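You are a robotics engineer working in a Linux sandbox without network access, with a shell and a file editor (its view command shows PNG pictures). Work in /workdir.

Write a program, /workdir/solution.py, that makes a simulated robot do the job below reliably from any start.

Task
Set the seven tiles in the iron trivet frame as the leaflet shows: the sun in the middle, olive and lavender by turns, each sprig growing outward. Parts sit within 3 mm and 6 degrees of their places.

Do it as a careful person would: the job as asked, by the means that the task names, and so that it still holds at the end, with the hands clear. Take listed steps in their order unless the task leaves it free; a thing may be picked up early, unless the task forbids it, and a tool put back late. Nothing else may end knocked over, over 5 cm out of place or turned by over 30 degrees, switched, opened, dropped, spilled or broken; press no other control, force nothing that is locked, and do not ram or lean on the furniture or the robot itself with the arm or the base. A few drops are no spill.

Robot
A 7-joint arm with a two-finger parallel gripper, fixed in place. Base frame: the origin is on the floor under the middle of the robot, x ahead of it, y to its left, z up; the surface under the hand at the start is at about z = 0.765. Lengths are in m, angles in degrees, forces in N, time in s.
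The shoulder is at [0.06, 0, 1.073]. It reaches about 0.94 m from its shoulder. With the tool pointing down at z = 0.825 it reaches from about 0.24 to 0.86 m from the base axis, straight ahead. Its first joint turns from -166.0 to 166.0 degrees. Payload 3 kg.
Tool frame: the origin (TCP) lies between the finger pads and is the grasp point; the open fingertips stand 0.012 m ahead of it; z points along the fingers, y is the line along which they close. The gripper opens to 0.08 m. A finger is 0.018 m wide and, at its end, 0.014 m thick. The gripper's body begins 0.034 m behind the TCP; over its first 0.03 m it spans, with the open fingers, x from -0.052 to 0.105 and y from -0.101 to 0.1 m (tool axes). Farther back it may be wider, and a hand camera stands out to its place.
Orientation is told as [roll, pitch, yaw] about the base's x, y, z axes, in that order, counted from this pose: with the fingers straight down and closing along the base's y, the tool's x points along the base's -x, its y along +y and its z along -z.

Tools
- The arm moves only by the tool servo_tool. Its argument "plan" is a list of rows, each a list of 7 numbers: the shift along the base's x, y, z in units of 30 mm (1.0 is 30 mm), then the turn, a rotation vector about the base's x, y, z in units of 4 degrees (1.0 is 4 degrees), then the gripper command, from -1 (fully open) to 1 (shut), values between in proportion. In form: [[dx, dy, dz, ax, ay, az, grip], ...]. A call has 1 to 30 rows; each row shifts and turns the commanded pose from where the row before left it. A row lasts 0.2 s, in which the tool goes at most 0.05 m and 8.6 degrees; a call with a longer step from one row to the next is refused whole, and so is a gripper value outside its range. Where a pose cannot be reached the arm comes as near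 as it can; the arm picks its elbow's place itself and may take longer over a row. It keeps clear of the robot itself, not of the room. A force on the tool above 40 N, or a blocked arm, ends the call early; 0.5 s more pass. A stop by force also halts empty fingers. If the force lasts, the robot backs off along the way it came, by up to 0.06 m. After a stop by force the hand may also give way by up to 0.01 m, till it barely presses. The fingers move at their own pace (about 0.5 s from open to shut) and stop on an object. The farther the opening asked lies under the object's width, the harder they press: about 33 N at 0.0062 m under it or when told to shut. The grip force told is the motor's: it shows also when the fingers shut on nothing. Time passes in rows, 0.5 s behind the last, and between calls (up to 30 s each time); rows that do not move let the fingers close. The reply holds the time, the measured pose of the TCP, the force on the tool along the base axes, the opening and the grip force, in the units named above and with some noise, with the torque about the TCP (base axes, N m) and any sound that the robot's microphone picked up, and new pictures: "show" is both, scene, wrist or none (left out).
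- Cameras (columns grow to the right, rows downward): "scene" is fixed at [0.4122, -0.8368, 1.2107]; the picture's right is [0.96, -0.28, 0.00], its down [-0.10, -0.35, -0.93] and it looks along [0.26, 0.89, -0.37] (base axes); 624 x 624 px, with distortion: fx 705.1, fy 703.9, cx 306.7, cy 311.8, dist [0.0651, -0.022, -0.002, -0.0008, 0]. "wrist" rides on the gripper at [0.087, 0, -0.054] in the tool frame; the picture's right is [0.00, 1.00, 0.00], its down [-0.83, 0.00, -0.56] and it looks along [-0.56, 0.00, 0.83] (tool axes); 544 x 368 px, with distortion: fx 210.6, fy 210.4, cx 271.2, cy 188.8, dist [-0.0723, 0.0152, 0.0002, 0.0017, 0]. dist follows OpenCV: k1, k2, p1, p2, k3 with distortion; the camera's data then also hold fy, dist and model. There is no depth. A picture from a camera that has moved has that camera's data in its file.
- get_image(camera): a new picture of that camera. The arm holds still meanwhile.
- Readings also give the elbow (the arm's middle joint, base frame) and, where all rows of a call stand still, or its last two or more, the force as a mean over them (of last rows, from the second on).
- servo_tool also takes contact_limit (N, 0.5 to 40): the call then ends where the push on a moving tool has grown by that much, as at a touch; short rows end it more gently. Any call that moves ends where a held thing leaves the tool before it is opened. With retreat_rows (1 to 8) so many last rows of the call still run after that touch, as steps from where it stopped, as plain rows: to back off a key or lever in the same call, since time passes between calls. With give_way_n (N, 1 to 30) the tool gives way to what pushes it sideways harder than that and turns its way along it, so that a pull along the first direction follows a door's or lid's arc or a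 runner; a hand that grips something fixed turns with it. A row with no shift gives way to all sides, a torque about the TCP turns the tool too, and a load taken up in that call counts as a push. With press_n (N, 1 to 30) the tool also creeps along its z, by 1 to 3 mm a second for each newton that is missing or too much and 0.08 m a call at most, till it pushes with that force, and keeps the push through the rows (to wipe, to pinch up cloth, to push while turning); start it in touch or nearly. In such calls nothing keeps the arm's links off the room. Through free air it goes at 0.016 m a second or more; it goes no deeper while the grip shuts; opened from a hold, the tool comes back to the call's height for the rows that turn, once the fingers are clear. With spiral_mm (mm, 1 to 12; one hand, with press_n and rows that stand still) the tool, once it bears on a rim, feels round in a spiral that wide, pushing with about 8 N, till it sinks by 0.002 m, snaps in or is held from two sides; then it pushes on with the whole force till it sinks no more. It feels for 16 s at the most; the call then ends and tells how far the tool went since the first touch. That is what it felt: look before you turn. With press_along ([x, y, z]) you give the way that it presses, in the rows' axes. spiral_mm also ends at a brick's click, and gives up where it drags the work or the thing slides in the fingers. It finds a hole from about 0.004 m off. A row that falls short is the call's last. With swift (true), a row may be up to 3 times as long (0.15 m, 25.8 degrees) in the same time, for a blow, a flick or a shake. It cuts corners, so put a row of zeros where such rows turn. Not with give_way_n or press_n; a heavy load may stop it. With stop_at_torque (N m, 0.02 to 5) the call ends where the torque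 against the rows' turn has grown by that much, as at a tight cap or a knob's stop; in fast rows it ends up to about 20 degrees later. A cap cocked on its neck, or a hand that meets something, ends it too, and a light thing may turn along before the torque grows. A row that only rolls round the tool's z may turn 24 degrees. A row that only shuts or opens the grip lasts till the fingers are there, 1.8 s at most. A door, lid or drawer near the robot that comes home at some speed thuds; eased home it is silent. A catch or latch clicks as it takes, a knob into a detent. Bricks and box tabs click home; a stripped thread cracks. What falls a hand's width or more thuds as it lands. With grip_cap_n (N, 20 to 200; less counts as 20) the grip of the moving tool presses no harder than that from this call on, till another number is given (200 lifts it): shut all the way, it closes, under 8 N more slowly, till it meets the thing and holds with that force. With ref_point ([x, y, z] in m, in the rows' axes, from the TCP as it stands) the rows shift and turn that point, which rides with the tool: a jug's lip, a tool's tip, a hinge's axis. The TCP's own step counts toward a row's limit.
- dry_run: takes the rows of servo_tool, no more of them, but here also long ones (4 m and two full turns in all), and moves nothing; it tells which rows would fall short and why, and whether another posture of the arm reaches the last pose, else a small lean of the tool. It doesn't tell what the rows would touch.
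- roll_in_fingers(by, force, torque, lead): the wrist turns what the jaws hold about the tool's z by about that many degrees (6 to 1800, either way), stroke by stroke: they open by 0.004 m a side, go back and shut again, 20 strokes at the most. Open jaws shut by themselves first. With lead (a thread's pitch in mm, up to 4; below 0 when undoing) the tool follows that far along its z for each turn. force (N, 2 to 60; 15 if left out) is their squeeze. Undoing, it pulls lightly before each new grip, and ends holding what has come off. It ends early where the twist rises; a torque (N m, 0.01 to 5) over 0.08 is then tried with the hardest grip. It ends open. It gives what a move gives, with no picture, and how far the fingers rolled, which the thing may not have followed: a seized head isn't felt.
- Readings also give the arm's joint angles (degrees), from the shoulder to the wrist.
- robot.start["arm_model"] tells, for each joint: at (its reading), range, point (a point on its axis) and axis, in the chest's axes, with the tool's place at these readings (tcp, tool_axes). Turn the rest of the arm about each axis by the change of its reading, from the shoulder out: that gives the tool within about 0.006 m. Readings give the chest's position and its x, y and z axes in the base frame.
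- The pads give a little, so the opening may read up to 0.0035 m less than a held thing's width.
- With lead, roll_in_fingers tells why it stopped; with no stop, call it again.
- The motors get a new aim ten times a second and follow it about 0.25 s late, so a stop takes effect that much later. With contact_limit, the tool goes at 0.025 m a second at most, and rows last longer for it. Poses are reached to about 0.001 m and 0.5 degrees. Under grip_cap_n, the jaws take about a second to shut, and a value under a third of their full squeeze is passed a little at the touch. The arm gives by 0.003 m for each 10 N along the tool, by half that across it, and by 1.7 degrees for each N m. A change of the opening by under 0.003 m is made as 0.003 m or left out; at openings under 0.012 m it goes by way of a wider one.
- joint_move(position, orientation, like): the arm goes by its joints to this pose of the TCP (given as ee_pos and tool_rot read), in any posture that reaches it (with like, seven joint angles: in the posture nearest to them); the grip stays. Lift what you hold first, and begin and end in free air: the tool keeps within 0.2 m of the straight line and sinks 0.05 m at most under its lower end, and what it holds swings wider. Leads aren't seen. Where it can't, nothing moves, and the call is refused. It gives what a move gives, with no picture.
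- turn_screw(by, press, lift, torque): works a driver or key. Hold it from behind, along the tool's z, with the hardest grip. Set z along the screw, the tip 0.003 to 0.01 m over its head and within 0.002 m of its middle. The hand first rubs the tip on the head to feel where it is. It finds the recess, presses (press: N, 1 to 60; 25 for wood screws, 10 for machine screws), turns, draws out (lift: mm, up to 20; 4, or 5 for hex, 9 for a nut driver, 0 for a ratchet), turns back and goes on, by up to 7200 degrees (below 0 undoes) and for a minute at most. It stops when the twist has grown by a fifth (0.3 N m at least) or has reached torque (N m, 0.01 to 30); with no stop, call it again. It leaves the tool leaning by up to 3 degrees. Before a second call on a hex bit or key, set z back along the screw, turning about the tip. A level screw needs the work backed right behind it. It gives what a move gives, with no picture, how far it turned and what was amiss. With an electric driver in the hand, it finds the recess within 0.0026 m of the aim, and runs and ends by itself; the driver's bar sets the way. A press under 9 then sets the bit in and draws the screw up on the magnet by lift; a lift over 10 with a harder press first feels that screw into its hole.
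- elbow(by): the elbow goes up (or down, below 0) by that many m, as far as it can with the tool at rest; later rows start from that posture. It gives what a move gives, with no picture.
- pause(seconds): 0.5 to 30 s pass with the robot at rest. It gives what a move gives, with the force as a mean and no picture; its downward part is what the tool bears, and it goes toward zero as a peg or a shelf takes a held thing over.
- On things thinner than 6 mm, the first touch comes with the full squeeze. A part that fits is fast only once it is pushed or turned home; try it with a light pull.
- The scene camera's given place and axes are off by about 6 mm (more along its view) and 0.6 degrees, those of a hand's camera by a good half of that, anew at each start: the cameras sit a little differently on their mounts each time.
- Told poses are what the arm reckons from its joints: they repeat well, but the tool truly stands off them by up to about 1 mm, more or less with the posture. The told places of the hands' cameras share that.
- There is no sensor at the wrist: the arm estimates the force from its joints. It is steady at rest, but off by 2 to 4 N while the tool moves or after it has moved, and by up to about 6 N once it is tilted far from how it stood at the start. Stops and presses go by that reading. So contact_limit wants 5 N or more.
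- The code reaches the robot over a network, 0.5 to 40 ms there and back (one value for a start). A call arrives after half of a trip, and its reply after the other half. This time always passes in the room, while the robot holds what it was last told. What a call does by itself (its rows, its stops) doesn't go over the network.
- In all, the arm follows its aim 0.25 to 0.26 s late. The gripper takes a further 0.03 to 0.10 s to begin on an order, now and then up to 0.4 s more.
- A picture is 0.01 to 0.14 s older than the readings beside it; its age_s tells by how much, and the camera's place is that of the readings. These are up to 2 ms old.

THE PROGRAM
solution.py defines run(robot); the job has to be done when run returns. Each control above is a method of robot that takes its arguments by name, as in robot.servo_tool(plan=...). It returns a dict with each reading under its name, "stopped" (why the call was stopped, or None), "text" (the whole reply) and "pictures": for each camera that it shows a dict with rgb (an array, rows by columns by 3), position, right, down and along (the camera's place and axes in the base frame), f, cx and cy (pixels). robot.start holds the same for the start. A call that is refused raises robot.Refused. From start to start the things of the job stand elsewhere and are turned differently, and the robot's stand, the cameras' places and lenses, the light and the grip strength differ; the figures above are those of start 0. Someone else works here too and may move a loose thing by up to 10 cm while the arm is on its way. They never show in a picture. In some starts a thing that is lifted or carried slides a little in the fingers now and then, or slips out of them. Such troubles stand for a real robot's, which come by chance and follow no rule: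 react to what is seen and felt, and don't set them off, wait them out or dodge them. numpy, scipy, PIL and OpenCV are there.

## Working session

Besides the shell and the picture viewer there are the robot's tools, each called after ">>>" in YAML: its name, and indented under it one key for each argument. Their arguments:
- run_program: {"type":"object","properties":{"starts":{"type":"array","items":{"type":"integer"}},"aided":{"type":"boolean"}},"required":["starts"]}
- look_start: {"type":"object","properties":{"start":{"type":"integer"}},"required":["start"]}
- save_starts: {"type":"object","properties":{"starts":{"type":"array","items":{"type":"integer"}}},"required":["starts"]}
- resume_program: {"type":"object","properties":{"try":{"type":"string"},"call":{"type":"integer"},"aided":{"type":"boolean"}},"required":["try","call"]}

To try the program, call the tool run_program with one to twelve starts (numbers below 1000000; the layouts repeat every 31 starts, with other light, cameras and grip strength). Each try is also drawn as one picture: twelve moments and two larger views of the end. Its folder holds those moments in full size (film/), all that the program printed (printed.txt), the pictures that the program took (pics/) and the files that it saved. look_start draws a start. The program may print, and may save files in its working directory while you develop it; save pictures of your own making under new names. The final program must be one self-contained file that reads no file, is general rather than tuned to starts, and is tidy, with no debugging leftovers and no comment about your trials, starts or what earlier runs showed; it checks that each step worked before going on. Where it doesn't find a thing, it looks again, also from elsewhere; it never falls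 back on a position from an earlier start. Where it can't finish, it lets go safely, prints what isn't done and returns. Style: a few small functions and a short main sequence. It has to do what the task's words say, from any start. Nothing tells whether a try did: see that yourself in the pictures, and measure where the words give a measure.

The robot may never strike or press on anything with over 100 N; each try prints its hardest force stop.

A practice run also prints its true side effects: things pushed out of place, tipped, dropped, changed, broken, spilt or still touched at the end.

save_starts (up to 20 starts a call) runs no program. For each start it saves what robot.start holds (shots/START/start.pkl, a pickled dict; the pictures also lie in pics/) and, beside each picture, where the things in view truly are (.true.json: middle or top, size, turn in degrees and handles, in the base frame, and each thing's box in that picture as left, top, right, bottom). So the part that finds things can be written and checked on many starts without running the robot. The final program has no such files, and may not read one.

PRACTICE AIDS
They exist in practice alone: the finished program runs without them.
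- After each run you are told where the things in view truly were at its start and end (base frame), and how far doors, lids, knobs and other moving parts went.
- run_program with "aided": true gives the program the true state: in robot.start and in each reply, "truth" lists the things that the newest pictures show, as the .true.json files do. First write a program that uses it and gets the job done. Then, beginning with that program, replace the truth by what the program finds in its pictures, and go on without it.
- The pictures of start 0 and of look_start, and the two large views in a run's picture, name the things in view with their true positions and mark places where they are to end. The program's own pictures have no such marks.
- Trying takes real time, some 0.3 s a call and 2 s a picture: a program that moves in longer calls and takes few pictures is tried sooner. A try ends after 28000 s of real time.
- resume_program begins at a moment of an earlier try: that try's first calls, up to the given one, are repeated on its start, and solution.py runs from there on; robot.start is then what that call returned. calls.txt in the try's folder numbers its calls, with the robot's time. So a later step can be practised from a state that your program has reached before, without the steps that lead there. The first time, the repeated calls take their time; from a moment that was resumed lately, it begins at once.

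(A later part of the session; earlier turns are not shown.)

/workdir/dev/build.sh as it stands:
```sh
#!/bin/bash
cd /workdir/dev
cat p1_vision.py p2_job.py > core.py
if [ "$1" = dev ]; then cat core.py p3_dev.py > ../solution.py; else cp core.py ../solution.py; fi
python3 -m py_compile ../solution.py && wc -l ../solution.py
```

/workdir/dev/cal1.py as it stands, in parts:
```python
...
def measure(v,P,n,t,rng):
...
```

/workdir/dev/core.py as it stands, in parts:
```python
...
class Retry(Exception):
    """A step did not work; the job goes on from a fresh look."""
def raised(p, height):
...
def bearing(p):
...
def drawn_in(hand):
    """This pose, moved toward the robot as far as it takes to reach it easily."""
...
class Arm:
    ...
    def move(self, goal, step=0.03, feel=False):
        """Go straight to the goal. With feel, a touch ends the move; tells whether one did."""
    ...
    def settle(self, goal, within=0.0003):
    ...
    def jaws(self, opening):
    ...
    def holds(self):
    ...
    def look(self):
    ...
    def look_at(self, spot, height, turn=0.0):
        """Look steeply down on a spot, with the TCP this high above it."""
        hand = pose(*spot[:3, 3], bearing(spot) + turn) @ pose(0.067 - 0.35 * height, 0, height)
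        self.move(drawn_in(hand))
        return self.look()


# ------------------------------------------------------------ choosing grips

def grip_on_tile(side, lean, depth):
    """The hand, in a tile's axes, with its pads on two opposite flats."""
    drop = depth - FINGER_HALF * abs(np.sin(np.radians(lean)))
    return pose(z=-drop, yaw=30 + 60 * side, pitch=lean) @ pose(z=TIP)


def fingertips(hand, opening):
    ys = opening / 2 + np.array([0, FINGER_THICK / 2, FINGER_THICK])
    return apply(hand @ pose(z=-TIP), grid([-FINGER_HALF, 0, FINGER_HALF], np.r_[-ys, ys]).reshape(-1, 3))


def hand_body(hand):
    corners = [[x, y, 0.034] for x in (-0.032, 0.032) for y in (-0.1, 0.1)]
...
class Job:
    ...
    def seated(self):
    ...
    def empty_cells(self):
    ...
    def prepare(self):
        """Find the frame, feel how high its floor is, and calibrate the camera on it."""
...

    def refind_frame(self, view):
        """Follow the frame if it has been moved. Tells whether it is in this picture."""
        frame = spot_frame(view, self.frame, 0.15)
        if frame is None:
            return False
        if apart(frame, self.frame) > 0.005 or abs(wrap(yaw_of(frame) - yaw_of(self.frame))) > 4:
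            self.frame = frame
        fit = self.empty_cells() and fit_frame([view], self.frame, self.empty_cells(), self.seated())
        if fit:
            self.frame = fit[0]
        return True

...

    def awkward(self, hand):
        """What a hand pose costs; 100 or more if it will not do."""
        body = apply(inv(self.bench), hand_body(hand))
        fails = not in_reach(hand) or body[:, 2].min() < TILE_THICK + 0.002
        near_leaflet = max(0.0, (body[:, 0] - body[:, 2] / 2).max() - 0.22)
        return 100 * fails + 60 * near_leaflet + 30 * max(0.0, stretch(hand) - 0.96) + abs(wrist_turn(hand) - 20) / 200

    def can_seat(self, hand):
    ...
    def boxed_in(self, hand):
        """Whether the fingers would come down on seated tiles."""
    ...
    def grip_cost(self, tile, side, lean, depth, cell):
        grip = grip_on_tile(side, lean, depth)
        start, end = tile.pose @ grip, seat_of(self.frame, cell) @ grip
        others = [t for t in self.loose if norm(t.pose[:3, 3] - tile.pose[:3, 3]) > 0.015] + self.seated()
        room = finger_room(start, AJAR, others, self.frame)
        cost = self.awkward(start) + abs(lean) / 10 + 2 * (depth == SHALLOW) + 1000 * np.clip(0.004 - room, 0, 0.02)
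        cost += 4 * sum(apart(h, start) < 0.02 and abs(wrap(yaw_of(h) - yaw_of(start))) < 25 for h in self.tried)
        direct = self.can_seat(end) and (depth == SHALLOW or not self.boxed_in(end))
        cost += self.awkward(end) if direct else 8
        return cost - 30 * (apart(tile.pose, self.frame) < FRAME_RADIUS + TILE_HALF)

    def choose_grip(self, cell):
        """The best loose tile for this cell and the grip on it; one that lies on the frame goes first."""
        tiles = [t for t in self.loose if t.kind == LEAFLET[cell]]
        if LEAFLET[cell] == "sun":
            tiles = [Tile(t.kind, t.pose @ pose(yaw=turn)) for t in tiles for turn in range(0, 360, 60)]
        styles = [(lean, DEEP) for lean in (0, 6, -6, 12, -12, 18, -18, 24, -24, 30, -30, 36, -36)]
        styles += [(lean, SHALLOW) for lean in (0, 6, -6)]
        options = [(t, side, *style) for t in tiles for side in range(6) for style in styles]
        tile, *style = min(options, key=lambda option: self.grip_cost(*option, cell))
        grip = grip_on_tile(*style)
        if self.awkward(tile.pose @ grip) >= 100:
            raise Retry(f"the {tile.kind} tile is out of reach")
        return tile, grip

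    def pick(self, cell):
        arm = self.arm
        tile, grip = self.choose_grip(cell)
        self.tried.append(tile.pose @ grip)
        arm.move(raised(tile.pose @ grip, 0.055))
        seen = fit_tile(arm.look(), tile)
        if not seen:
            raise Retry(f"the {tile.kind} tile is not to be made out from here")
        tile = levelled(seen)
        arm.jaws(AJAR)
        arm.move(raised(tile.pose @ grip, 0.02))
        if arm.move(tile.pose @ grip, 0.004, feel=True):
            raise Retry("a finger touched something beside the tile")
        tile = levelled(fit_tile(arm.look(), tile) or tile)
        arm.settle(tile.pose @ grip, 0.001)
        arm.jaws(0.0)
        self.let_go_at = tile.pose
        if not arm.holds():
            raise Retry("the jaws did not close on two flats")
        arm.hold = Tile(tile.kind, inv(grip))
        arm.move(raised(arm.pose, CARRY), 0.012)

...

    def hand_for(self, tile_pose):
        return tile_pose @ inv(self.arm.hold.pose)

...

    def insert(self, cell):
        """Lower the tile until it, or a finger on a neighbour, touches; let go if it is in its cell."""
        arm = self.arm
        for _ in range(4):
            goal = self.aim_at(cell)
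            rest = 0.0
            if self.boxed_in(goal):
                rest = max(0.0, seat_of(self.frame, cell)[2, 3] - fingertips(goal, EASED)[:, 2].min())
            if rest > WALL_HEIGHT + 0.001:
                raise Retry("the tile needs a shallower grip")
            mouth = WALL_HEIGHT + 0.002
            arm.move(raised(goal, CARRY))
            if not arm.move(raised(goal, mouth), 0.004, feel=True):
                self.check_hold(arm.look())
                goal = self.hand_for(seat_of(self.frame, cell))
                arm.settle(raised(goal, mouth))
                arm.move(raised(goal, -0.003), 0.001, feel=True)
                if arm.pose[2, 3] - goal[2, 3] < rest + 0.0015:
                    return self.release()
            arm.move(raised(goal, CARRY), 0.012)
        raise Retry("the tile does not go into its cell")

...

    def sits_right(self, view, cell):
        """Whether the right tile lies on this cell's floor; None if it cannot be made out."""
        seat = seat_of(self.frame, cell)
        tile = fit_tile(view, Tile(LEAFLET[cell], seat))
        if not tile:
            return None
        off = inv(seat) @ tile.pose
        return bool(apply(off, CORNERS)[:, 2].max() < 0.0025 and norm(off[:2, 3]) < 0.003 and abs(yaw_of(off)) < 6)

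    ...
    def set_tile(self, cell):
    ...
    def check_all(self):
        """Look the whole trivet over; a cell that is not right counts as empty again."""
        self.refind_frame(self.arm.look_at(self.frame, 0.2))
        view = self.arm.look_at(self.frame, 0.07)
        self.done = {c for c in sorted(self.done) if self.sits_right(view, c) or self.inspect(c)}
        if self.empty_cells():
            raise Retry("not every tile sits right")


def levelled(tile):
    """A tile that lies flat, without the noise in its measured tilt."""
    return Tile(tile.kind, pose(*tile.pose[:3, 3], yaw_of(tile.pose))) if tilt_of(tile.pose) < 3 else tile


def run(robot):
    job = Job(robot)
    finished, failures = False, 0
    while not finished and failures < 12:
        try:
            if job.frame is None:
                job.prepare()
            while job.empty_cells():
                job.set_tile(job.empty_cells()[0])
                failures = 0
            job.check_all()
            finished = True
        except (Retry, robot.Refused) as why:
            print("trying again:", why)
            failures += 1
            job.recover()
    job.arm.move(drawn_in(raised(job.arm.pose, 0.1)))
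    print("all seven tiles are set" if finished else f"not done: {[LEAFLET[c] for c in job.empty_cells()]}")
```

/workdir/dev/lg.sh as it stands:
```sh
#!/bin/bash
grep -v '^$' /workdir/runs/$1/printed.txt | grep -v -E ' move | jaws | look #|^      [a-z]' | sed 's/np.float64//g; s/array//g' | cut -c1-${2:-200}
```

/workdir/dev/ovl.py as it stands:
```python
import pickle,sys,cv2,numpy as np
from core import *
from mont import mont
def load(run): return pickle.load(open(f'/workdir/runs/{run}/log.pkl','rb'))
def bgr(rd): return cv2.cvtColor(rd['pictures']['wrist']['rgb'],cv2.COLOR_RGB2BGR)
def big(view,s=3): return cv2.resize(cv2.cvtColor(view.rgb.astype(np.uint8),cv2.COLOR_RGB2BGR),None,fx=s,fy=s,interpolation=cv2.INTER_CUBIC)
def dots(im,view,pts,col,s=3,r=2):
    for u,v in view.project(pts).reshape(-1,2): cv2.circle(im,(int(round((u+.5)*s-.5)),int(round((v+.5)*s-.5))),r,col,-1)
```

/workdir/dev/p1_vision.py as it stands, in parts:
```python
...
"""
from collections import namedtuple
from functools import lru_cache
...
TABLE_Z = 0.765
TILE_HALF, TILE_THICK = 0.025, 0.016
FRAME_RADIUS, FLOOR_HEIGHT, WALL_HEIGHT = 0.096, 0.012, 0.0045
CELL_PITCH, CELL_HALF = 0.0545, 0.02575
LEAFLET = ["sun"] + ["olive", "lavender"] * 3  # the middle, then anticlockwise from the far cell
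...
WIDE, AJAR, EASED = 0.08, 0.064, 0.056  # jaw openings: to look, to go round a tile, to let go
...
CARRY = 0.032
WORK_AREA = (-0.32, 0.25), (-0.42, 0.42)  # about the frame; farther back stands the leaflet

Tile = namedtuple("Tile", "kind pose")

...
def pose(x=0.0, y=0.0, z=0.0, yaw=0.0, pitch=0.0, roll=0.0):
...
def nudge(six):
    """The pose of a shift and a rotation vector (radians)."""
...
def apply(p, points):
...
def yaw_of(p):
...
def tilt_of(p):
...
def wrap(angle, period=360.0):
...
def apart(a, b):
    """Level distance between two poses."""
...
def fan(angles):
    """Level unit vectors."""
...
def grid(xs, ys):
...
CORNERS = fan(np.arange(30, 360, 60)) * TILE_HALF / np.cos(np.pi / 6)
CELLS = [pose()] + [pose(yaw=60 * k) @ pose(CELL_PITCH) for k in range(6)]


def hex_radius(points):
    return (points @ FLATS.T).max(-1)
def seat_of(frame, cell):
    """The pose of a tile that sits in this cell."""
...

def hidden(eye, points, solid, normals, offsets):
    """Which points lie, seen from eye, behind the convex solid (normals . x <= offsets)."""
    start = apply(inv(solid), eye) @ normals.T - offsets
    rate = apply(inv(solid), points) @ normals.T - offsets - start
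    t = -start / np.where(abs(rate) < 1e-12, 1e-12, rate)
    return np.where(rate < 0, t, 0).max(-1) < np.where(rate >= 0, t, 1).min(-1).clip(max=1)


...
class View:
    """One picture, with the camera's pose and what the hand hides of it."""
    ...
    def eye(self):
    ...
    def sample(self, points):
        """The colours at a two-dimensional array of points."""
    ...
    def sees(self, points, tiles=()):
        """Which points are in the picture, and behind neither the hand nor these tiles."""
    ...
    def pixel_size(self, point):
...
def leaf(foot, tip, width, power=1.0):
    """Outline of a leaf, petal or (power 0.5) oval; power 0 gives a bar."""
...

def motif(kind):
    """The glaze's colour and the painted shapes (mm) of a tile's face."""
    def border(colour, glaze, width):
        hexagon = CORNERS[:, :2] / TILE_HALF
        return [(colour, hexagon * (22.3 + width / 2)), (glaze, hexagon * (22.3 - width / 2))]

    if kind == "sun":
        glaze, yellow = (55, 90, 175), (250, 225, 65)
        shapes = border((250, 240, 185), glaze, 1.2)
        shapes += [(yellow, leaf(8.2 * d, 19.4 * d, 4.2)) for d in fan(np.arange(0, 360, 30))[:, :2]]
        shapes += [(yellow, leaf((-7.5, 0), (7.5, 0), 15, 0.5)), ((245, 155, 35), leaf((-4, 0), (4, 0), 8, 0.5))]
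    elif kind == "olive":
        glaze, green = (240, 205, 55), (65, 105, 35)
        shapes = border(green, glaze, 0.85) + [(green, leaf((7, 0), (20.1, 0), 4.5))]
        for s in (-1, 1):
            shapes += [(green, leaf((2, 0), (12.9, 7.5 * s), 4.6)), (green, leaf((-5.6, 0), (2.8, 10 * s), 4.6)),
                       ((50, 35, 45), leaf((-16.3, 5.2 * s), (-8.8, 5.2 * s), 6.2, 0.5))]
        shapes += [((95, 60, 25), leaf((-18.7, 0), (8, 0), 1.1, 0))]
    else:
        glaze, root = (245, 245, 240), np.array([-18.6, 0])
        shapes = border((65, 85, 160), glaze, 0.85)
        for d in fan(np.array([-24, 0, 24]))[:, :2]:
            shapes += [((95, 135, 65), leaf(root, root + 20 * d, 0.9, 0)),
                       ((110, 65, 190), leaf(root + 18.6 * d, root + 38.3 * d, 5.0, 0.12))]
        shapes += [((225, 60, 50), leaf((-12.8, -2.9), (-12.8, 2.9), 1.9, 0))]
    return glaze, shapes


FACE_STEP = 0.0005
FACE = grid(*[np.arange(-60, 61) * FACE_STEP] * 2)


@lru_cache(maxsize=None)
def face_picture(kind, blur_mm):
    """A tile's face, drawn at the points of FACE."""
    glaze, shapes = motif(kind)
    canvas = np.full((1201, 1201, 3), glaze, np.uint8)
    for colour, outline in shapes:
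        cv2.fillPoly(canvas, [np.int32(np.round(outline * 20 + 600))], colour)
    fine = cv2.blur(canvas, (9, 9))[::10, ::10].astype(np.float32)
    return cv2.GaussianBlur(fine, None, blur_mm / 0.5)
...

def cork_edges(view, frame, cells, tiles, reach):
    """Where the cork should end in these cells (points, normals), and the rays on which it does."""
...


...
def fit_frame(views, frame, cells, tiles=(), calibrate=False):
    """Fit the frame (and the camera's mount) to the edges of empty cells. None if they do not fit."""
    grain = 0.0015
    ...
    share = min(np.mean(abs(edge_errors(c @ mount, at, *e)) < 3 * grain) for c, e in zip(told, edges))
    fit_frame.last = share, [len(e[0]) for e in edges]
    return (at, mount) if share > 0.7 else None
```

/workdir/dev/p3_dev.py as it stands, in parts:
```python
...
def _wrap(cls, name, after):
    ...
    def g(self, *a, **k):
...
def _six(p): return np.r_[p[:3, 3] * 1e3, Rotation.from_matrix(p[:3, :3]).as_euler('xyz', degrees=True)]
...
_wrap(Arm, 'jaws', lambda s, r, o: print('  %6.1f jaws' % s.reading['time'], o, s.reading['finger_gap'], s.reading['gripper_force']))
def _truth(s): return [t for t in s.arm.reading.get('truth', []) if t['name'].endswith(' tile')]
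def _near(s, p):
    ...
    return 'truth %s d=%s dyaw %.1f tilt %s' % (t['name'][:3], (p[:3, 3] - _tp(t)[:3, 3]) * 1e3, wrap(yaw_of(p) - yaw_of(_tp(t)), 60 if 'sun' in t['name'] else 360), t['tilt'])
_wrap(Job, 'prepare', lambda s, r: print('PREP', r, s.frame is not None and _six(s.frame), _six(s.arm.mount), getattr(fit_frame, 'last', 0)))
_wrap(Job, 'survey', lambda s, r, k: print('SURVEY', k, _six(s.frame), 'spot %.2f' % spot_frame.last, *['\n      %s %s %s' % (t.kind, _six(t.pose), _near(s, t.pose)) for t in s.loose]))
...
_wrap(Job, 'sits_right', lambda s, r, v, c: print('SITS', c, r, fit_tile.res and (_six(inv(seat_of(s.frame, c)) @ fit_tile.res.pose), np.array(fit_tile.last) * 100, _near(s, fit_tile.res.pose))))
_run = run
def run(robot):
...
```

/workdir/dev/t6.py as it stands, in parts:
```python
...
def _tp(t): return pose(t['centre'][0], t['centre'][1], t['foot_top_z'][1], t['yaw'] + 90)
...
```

View /workdir/runs/008_start14/film.png

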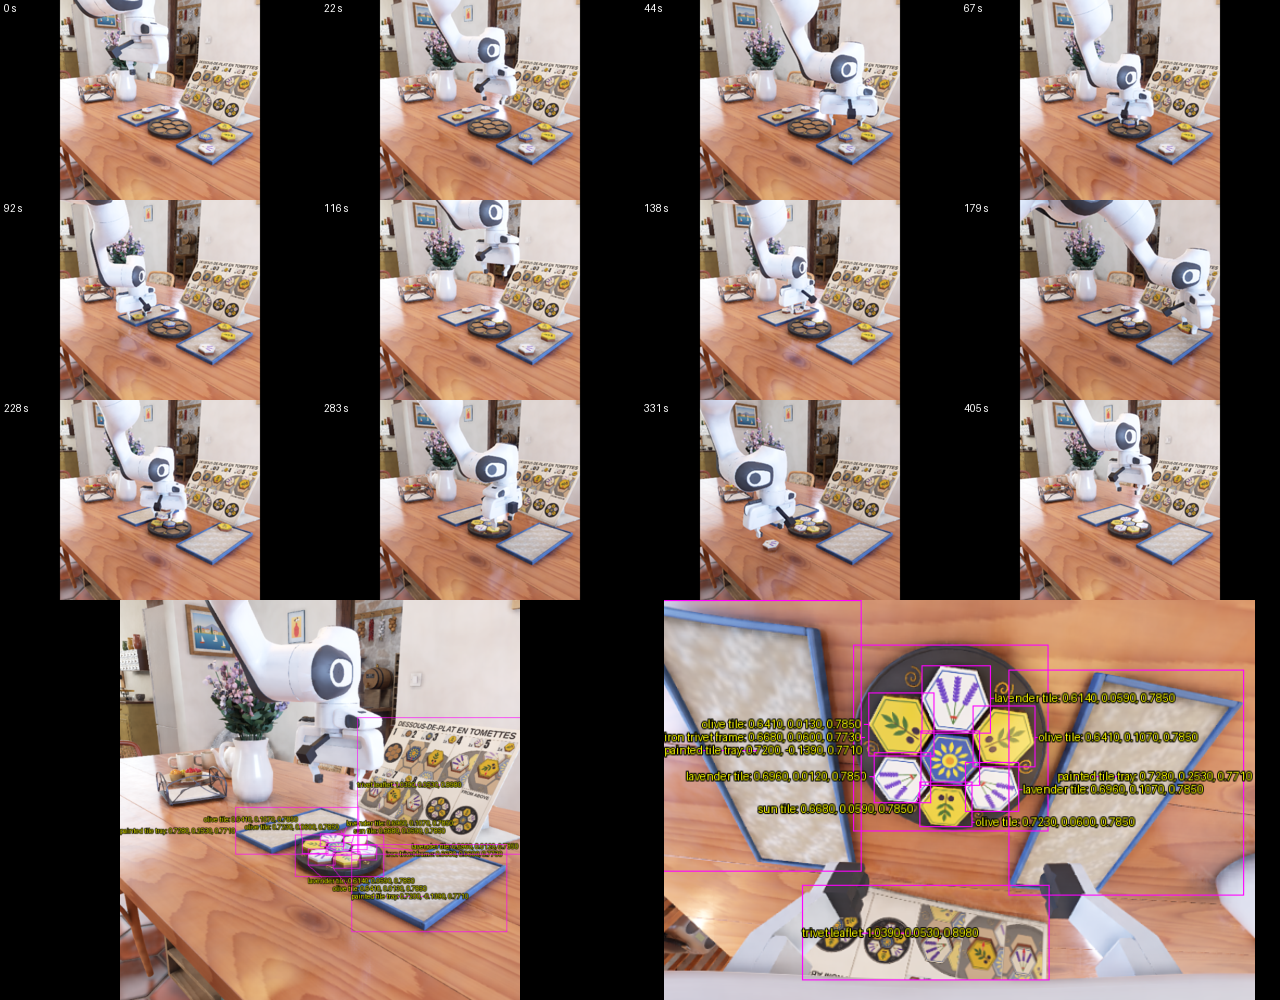

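```bash
cd /workdir/dev; cp p1_vision.py p1_old.py; cp p2_job.py p2_old.py; cp core.py core_old.py; python3 - <<'E'
s=open('p1_vision.py').read()
a=s.index('def motif(kind):'); b=s.index('def cork_edges(')
new='''def motif(kind):
    """How red a tile's glaze is, and the shapes (mm) painted on it with their own redness."""
    def border(shade, glaze, width):
        hexagon = CORNERS[:, :2] / TILE_HALF
        return [(shade, hexagon * (22.3 + width / 2)), (glaze, hexagon * (22.3 - width / 2))]

    if kind == "sun":
        glaze, petals = 55, fan(np.arange(0, 360, 30))[:, :2]
        shapes = border(250, glaze, 1.2) + [(250, leaf((-7.5, 0), (7.5, 0), 15, 0.5))]
        shapes += [(250, leaf(8.2 * d, 19.4 * d, 4.2)) for d in petals]
    elif kind == "olive":
        glaze = 240
        shapes = border(65, glaze, 0.85) + [(65, leaf((7, 0), (20.1, 0), 4.5))]
        for s in (-1, 1):
            shapes += [(65, leaf((2, 0), (12.9, 7.5 * s), 4.6)), (65, leaf((-5.6, 0), (2.8, 10 * s), 4.6)),
                       (50, leaf((-16.3, 5.2 * s), (-8.8, 5.2 * s), 6.2, 0.5))]
        shapes += [(95, leaf((-18.7, 0), (8, 0), 1.1, 0))]
    else:
        glaze, root = 245, np.array([-18.6, 0])
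        shapes = border(65, glaze, 0.85)
        for d in fan(np.array([-24, 0, 24]))[:, :2]:
            shapes += [(95, leaf(root, root + 20 * d, 0.9, 0)), (110, leaf(root + 18.6 * d, root + 38.3 * d, 5.0, 0.12))]
        shapes += [(225, leaf((-12.8, -2.9), (-12.8, 2.9), 1.9, 0))]
    return glaze, shapes


@lru_cache(maxsize=None)
def face_picture(kind, blur_mm):
    """A tile's face in red light, drawn at the points of FACE."""
    glaze, shapes = motif(kind)
    canvas = np.full((1201, 1201), glaze, np.uint8)
    for shade, outline in shapes:
        cv2.fillPoly(canvas, [np.int32(np.round(outline * 20 + 600))], shade)
    return cv2.GaussianBlur(np.float32(cv2.blur(canvas, (9, 9))[::10, ::10]), None, blur_mm / 0.5)


def smooth(image, mask, blur_mm):
    """Blur an image of a face, using only the pixels in the mask."""
    total, weight = (cv2.GaussianBlur(np.float32(layer), None, blur_mm / 0.5) for layer in (image * mask, mask))
    return total / (weight + 1e-6)


def detail(image, mask, blur_mm):
    """The image less its local mean: that takes out shadow and sheen."""
    return smooth(image, mask, blur_mm) - smooth(image, mask, 3 + 2 * blur_mm)


def contrast(details, mask, blur_mm):
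    return np.sqrt(smooth(details ** 2, mask, 3 + blur_mm) + 0.01 * np.mean(details[mask] ** 2) + 1e-6)


def fit_tile(view, tile):
    """Slide, turn and tilt the drawn face onto the picture. None if it does not match."""
    at = tile.pose
    pixel = view.pixel_size(at[:3, 3])
    drawn = face_picture(tile.kind, round(max(0.2, 750 * pixel), 1))
    dy, dx = np.gradient(drawn, FACE_STEP)
    face = hex_radius(FACE) < TILE_HALF - max(0.002, 1.5 * pixel)
    for blur in [2.5] * 3 + [1.5] * 2 + [0.8] * 2 + [0.3] * 3 * int(pixel < 0.001):
        points = apply(at, FACE)
        mask = face & view.sees(points)
        if mask.sum() < 0.6 * face.sum() or tilt_of(at) > 55:
            return None
        model, seen = detail(drawn, mask, blur), detail(view.sample(points)[..., 0], mask, blur)
        seen = (seen * contrast(model, mask, blur) / contrast(seen, mask, blur))[mask]  # evens out glare
        ray = FACE - apply(inv(at), view.eye)
        slope = np.stack([dx, dy, -(dx * ray[..., 0] + dy * ray[..., 1]) / ray[..., 2]], -1)
        motions = np.concatenate([slope, np.cross(FACE, slope)], -1)
        free = [0, 1, 5] if blur > 2 else list(range(6))
        layers = [drawn, cv2.Laplacian(drawn, -1)] + [-motions[..., k] for k in free]
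        terms = np.column_stack([detail(layer, mask, blur)[mask] for layer in layers])
        gain, _, *step = solution = np.linalg.lstsq(terms, seen, rcond=None)[0]
        if not gain > 0.1:
            return None
        at = at @ nudge(np.eye(6)[:, free] @ step / max(gain, 0.7))
    match = np.corrcoef(terms[:, :2] @ solution[:2], seen)[0, 1]
    return Tile(tile.kind, at, match) if match > 0.75 else None


def best_match(image, template, mask, turns, floor):
    """Per pixel, the best normalised correlation with the turned template, and that turn."""
    weight = np.float32(mask / mask.sum())
    variance = cv2.filter2D(image ** 2, -1, weight) - cv2.filter2D(image, -1, weight) ** 2
    middle = (len(mask) - 1) / 2
    scores = []
    for turn in turns:
        spin = cv2.getRotationMatrix2D((middle, middle), -turn, 1)
        turned = cv2.warpAffine(template, spin, mask.shape, borderMode=cv2.BORDER_REPLICATE)
        scores.append(cv2.filter2D(image, -1, (turned - turned[mask].mean()) * weight) / turned[mask].std())
    return np.max(scores, 0) / np.sqrt(np.maximum(variance, 0) + floor ** 2), turns[np.argmax(scores, 0)]


def find_tiles(view, centre, xs, ys):
    """All tiles that lie, face up, in a rectangle given in the axes of the pose centre."""
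    area = grid(np.arange(*xs, 3 * FACE_STEP), np.arange(*ys, 3 * FACE_STEP))
    image = cv2.GaussianBlur(view.sample(apply(centre, area))[..., 0], None, 0.7)
    disc = norm(FACE[::3, ::3], axis=-1) < 0.022
    guesses, tiles = [], []
    for kind in dict.fromkeys(LEAFLET):
        turns = np.arange(0, 30 if kind == "sun" else 360, 10)
        score, turn = best_match(image, face_picture(kind, 1.6)[::3, ::3], disc, turns, 5)
        peaks = np.argwhere((score > 0.55) & (score == cv2.dilate(score, np.ones((15, 15)))))
        guesses += [Tile(kind, centre @ pose(*area[i, j], turn[i, j]), score[i, j]) for i, j in peaks]
    for guess in sorted(guesses, key=lambda g: -g.match)[:25]:
        if all(apart(guess.pose, t.pose) > 0.025 for t in tiles):
            extras = (0, 30) if guess.kind == "sun" else (0,)  # twelve petals: only the border tells the flats
            fits = [fit_tile(view, Tile(guess.kind, guess.pose @ pose(yaw=extra))) for extra in extras]
            tiles += sorted(filter(None, fits), key=lambda t: t.match)[-1:]
    return [t for t in tiles if tilt_of(t.pose) < 45 and abs(t.pose[2, 3] - centre[2, 3]) < 0.035]


def spot_frame(view, centre, reach):
    """The frame, roughly, by its dark plate; it is sought within reach of the pose centre."""
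    step = 0.002
    span = np.arange(-reach - 0.11, reach + 0.11, step)
    area, patch = grid(span, span), grid(*[np.arange(-54, 55) * step] * 2)
    red = view.sample(apply(centre @ pose(z=WALL_HEIGHT), area))[..., 0]
    cells = np.min([hex_radius(patch - c[:3, 3]) for c in CELLS], 0) < CELL_HALF
    radius = norm(patch, axis=-1)
    image, plate = (cv2.GaussianBlur(np.float32(p), None, 1.0) for p in (red, cells | (radius > FRAME_RADIUS)))
    score, turn = best_match(image.clip(0, 170), plate, (radius > 0.04) & (radius < 0.108), np.arange(-30, 30, 3), 10)
    score[norm(area, axis=-1) > reach] = 0
    best = np.unravel_index(score.argmax(), score.shape)
    return centre @ pose(*area[best], turn[best]) if score[best] > 0.5 else None


'''
s=s[:a]+new+s[b:]
s=s.replace('Tile = namedtuple("Tile", "kind pose")','Tile = namedtuple("Tile", "kind pose match", defaults=[1.0])')
s=s.replace("""CELLS = [pose()] + [pose(yaw=60 * k) @ pose(CELL_PITCH) for k in range(6)]
""","""CELLS = [pose()] + [pose(yaw=60 * k) @ pose(CELL_PITCH) for k in range(6)]
FACE_STEP = 0.0005
FACE = grid(*[np.arange(-60, 61) * FACE_STEP] * 2)
""")
s=s.replace("    fit_frame.last = share, [len(e[0]) for e in edges]\n","")
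open('p1_vision.py','w').write(s)
E
./build.sh
cat > t11.py <<'E'
from ovl import *
import core, core_old, time, sys
from t6 import _tp
tot={'new':np.zeros(5),'old':np.zeros(5)}
for run in sys.argv[1:]:
    L=load(run)
    for i,rd in enumerate(L):
        if rd['hold'] or rd['ee_pos'][2]<0.95 or i<5: continue
        F=[t for t in rd['truth'] if 'frame' in t['name']]
        if not F: continue
        f=F[0]; c=pose(*f['centre'][:2],0.791,f['yaw']+90)
        T=[t for t in rd['truth'] if t['name'].endswith(' tile')]
        for name,m in (('new',core),('old',core_old)):
            v=m.View(rd,'wrist',rd['mount']); t0=time.time()
            got=m.find_tiles(v,c,*WORK_AREA); dt=time.time()-t0
            vis=[t for t in T if v.sees(apply(_tp(t),CORNERS)).all()]
            ok=lambda g,t: t['name'].startswith(g.kind) and apart(g.pose,_tp(t))<0.015 and abs(wrap(yaw_of(g.pose)-yaw_of(_tp(t)),60 if g.kind=='sun' else 360))<6
            miss=[t for t in vis if not any(ok(g,t) for g in got)]
            false=[g for g in got if not any(ok(g,t) for t in T)]
            tot[name]+=[1,len(vis),len(miss),len(false),dt]
            if name=='new' and (miss or false): print(run,i,'miss',[(t['name'],t['centre'],t['tilt'],round(norm(t['centre']-v.eye),2)) for t in miss],'false',[(g.kind,g.pose[:3,3].round(3),round(g.match,2)) for g in false])
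print(tot)
E
python3 t11.py 007_start0 008_start23 008_start21 008_start14 | sed 's/np.float64//g; s/array//g'
```

```text
777 ../solution.py
008_start21 35 miss [] false [('olive', ([0.529, 0.683, 0.82 ]), (0.77))]
008_start14 50 miss [] false [('olive', ([0.812, 0.277, 0.806]), (0.75))]
{'new': ([ 46.        , 293.        ,   0.        ,   2.        ,
       187.69865823]), 'old': ([ 46.        , 293.        ,   4.        ,   0.        ,
       220.62588692])}
```

```bash
cd /workdir/dev; sed -i 's/if match > 0.75 else None/if match > 0.8 else None/; s/^from collections import namedtuple/from collections import Counter, namedtuple/' p1_vision.py; python3 - <<'E'
s=open('p2_job.py').read()
def rep(a,b):
    global s
    assert s.count(a)==1,(s.count(a),a)
    s=s.replace(a,b)
def between(a,b,new):
    global s
    i=s.index(a); j=s.index(b,i) if b else len(s)
    s=s[:i]+new+s[j:]

between('    def refind_frame(self, view):','    def awkward(self, hand):','''    def follow_frame(self, view):
        """Follow the frame if it has been moved. Tells whether it is in this picture."""
        frame = spot_frame(view, self.frame, 0.15)
        if frame is None:
            return False
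        if apart(frame, self.frame) > 0.005 or abs(wrap(yaw_of(frame) - yaw_of(self.frame))) > 4:
            self.frame = frame
        fit = self.empty_cells() and fit_frame([view], self.frame, self.empty_cells(), self.seated())
        if fit:
            self.frame = fit[0]
        return True

    def survey(self, kind):
        """Look from one viewpoint after another until the frame and a loose tile of this kind are seen."""
        places = [(self.bench @ pose(x, y), 0.24, turn) for x, y, turn in VIEWPOINTS]
        if self.let_go_at is not None:
            places[:0] = [(self.let_go_at, 0.2, 0), (self.let_go_at, 0.2, 70)]
        tiles, frame_seen = [], False
        for place in places:
            view = self.arm.look_at(*place)
            frame_seen |= self.follow_frame(view)
            found = find_tiles(view, raised(self.bench, TILE_THICK - 0.002), *WORK_AREA)
            tiles += [t for t in found if not among(t, tiles, 0.025)]
            self.loose = [t for t in tiles if not among(t, self.seated(), 0.014)]
            if frame_seen and any(t.kind == kind for t in self.loose):
                return
        raise Retry(f"no loose {kind} tile is to be seen" if frame_seen else "the frame is not to be seen")

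''')
rep("others = [t for t in self.loose if norm(t.pose[:3, 3] - tile.pose[:3, 3]) > 0.015] + self.seated()",
    "others = [t for t in self.loose if not among(t, [tile], 0.001)] + self.seated()")
rep("        return cost - 30 * (apart(tile.pose, self.frame) < FRAME_RADIUS + TILE_HALF)",
"""        on_frame = apart(tile.pose, self.frame) < FRAME_RADIUS + TILE_HALF
        strayed = self.let_go_at is not None and apart(tile.pose, self.let_go_at) < 0.05
        return cost - 30 * on_frame - 10 * strayed""")
rep('''"""The best loose tile for this cell and the grip on it; one that lies on the frame goes first."""''',
    '''"""The best loose tile for this cell and the grip on it; one that was dropped or laid down goes first."""''')
between('    def pick(self, cell):','    def hand_for(','''    def measure(self, tile):
        """A loose tile's pose from close by."""
        seen = fit_tile(self.arm.look(), tile)
        if not seen or among(seen, self.seated(), 0.008):
            raise Retry(f"the {tile.kind} tile is not where it was seen")
        return Tile(seen.kind, pose(*seen.pose[:3, 3], yaw_of(seen.pose))) if tilt_of(seen.pose) < 3 else seen

    def pick(self, cell):
        """Take a tile for this cell by two flats and lift it."""
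        arm = self.arm
        tile, grip = self.choose_grip(cell)
        self.tried.append(tile.pose @ grip)
        self.let_go_at = None
        arm.move(raised(tile.pose @ grip, 0.055))
        tile = self.measure(tile)
        arm.jaws(AJAR)
        arm.move(raised(tile.pose @ grip, 0.02))
        if arm.move(tile.pose @ grip, 0.004, feel=True):
            raise Retry("a finger touched something beside the tile")
        tile = self.measure(tile)
        arm.settle(tile.pose @ grip, 0.001)
        arm.jaws(0.0)
        if not arm.holds():
            raise Retry("the jaws did not close on two flats")
        arm.hold = Tile(tile.kind, inv(grip))
        self.lift()

    def lift(self):
        """Raise the held tile until it clears the seated ones."""
        rise = seat_of(self.frame, 0)[2, 3] + CARRY - self.arm.held().pose[2, 3]
        self.arm.move(raised(self.arm.pose, max(rise, 0.012)), 0.012)

''')
between('    def hand_for(','    def insert(','''    def seating_pose(self, cell):
        hand = self.arm.hand_for(seat_of(self.frame, cell))
        if not self.can_seat(hand):
            raise Retry("the tile needs another grip")
        return hand

    def aim_at(self, cell):
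        """Hold the tile just past its cell, and measure both in one picture."""
        hand = self.seating_pose(cell)
        self.arm.move(drawn_in(pose(*0.05 * fan(yaw_of(hand))) @ raised(hand, CARRY)))
        view = self.arm.check_hold()
        in_the_way = self.seated() + [self.arm.held()]
        fit = fit_frame([view], self.frame, self.empty_cells(), in_the_way)
        fit = fit and fit_frame([view], fit[0], [cell], in_the_way)
        if not fit:
            raise Retry("the cell is not where it was")
        self.frame = fit[0]

''')
between('    def insert(','    def sits_right(','''    def drop_height(self, hand):
        """How far above its seat the tile stays because a finger comes down on a neighbour."""
        reach = seat_of(self.frame, 0)[2, 3] - fingertips(hand, EASED)[:, 2].min()
        if self.boxed_in(hand) and reach > WALL_HEIGHT + 0.001:
            raise Retry("the tile needs a shallower grip")
        return max(0.0, reach) * self.boxed_in(hand)

    def insert(self, cell):
        """Lower the tile until it, or a finger on a neighbour, touches; let go if it is in its cell."""
        arm, mouth = self.arm, WALL_HEIGHT + 0.002
        for _ in range(3):
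            self.aim_at(cell)
            hand = self.seating_pose(cell)
            self.drop_height(hand)
            arm.move(raised(hand, CARRY))
            if not arm.move(raised(hand, mouth), 0.004, feel=True):
                arm.check_hold()
                hand = self.seating_pose(cell)
                arm.settle(raised(hand, mouth))
                arm.move(raised(hand, -0.003), 0.001, feel=True)
                if arm.pose[2, 3] - hand[2, 3] < self.drop_height(hand) + 0.0015:
                    return self.release()
            self.lift()
        raise Retry("the tile does not go into its cell")

    def release(self):
        arm = self.arm
        self.let_go_at, arm.hold = arm.held().pose, None
        arm.jaws(EASED)
        arm.move(raised(arm.pose, 0.045), 0.012)
        arm.jaws(WIDE)

    def put_down(self):
        """Lay the held tile on the free table before the frame, to be taken anew."""
        def room(spot):
            return min([0.1, apart(spot, self.frame) - 0.06] + [apart(spot, t.pose) for t in self.loose])

        arm = self.arm
        self.lift()
        arm.check_hold()
        spot = max((self.bench @ pose(-0.2, y, TILE_THICK - FLOOR_HEIGHT) for y in (0, 0.1, -0.1)), key=room)
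        hand = arm.hand_for(pose(*spot[:3, 3], yaw_of(arm.held().pose) + bearing(spot) - bearing(arm.pose)))
        arm.move(raised(hand, CARRY + FLOOR_HEIGHT))
        if not arm.move(raised(hand, 0.005), 0.004, feel=True):
            arm.move(raised(hand, -0.004), 0.001, feel=True)
        self.release()

    def let_go(self):
        """End with open, empty fingers above the things."""
        arm = self.arm
        if arm.hold:
            self.put_down()
        if arm.reading["finger_gap"] > 0.01:
            arm.jaws(np.clip(arm.reading["finger_gap"] + 0.004, EASED, WIDE))
        else:
            self.let_go_at = pose(*arm.pose[:2, 3], TABLE_Z + 0.024)
        arm.move(raised(arm.pose, max(0.0, TABLE_Z + 0.09 - arm.pose[2, 3])), 0.012)
        arm.jaws(WIDE)

    def recover(self):
        for _ in range(3):
            try:
                return self.let_go()
            except (Retry, self.arm.robot.Refused) as why:
                print("while letting go:", why)

''')
rep("self.refind_frame(self.arm.look_at(self.frame, 0.2))","self.follow_frame(self.arm.look_at(self.frame, 0.2))")
between('def levelled(tile):',None,'''def run(robot):
    job, setbacks = Job(robot), Counter()
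    while setbacks[len(job.done)] < 10:
        try:
            if job.frame is None:
                job.prepare()
            while job.empty_cells():
                job.set_tile(job.empty_cells()[0])
            job.check_all()
            job.arm.move(drawn_in(raised(job.arm.pose, 0.1)))
            print("all seven tiles are set")
            return
        except (Retry, robot.Refused) as why:
            print("setback:", why)
            setbacks[len(job.done)] += 1
            job.recover()
    print("not done:", ", ".join(f"tile {c + 1} ({LEAFLET[c]})" for c in job.empty_cells()) or "the last check")
''')
rep('''        self.move(drawn_in(hand))
        return self.look()
''','''        self.move(drawn_in(hand))
        return self.look()

    def held(self):
        return Tile(self.hold.kind, self.pose @ self.hold.pose)

    def hand_for(self, tile_pose):
        return tile_pose @ inv(self.hold.pose)

    def check_hold(self):
        """Measure how the tile sits in the fingers, where it may have slid down; gives the picture."""
        view = self.look()
        fits = (fit_tile(view, Tile(self.hold.kind, raised(self.held().pose, -slid))) for slid in (0, 0.004, 0.007))
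        seen = next(filter(None, fits), None)
        if seen:
            self.hold = Tile(seen.kind, inv(self.pose) @ seen.pose)
        return view
''')
open('p2_job.py','w').write(s)

s=open('p1_vision.py').read()
rep('''def hidden(eye,''','''def among(tile, tiles, within):
    return any(t.kind == tile.kind and norm(t.pose[:3, 3] - tile.pose[:3, 3]) < within for t in tiles)


def hidden(eye,''')
rep('''
Tile = namedtuple''','''VIEWPOINTS = [(0.05, 0, 0), (0.08, 0.15, 0), (0.08, -0.15, 0), (-0.12, 0, 0), (0, 0.15, 70), (0, -0.15, 70),
              (0, -0.15, 170), (0, 0.15, -70), (-0.15, 0.15, 40), (-0.15, -0.15, 40)]  # x, y, turn of the hand

Tile = namedtuple''')
open('p1_vision.py','w').write(s)

s=open('p3_dev.py').read()
between("_wrap(Job, 'prepare'","_run = run",'''_wrap(Job, 'prepare', lambda s, r: print('PREP', r, s.frame is not None and _six(s.frame), _six(s.arm.mount)))
_wrap(Job, 'survey', lambda s, r, k: print('SURVEY', k, r, _six(s.frame), *['\\n      %s %s %.2f %s' % (t.kind, _six(t.pose), t.match, _near(s.arm, t.pose)) for t in s.loose]))
_wrap(Job, 'choose_grip', lambda s, r, c: print('GRIP', c, r if r == 'RAISED' else '%s %s' % (_six(r[0].pose), _six(r[1]))))
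_ft = fit_tile
def fit_tile(view, tile):
    r = _ft(view, tile); fit_tile.res = r
    return r
def _m(): return '%.2f' % fit_tile.res.match if fit_tile.res else 'NOFIT'
_wrap(Job, 'measure', lambda s, r, t: print('MEAS', _m(), r if r == 'RAISED' else '%s %s' % (_six(r.pose), _near(s.arm, r.pose))))
_wrap(Arm, 'check_hold', lambda s, r: print('HOLD', _six(s.hold.pose), _m(), _near(s, s.held().pose)))
_wrap(Job, 'aim_at', lambda s, r, c: print('AIM', c, r, _six(s.frame)))
_wrap(Job, 'follow_frame', lambda s, r, v: print('FOLLOW', r, _six(s.frame)))
_wrap(Job, 'sits_right', lambda s, r, v, c: print('SITS', c, r, _m(), fit_tile.res and '%s %s' % (_six(inv(seat_of(s.frame, c)) @ fit_tile.res.pose), _near(s.arm, fit_tile.res.pose))))
''')
rep("def _truth(s): return [t for t in s.arm.reading","def _truth(s): return [t for t in s.reading")
open('p3_dev.py','w').write(s)
E
./build.sh dev; python3 -m pyflakes core.py 2>/dev/null
```

```text
851 ../solution.py
```

```bash
cd /workdir; ls runs/008_start14 | head -20; ls runs/008_start14/film runs/008_start14/pics | head -40 | tr '\n' ' '; du -sh runs; df -h . | tail -1
```

```text
calls.txt
film
film.png
log.pkl
pics
printed.txt
solution.py
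runs/008_start14/film: 00_0s.png 01_22s.png 02_44s.png 03_67s.png 04_92s.png 05_116s.png 06_138s.png 07_179s.png 08_228s.png 09_283s.png 10_331s.png 11_405s.png  runs/008_start14/pics: 000_scene.json 000_scene.png 000_wrist.json 000_wrist.png 001_wrist.json 001_wrist.png 003_wrist.json 003_wrist.png 006_wrist.json 006_wrist.png 016_wrist.json 016_wrist.png 019_wrist.json 019_wrist.png 021_wrist.json 021_wrist.png 024_wrist.json 024_wrist.png 027_wrist.json 027_wrist.png 030_wrist.json 030_wrist.png 034_wrist.json 034_wrist.png 041_wrist.json 362M	runs
/dev/vda        252G  1.8G   80G   3% /
```

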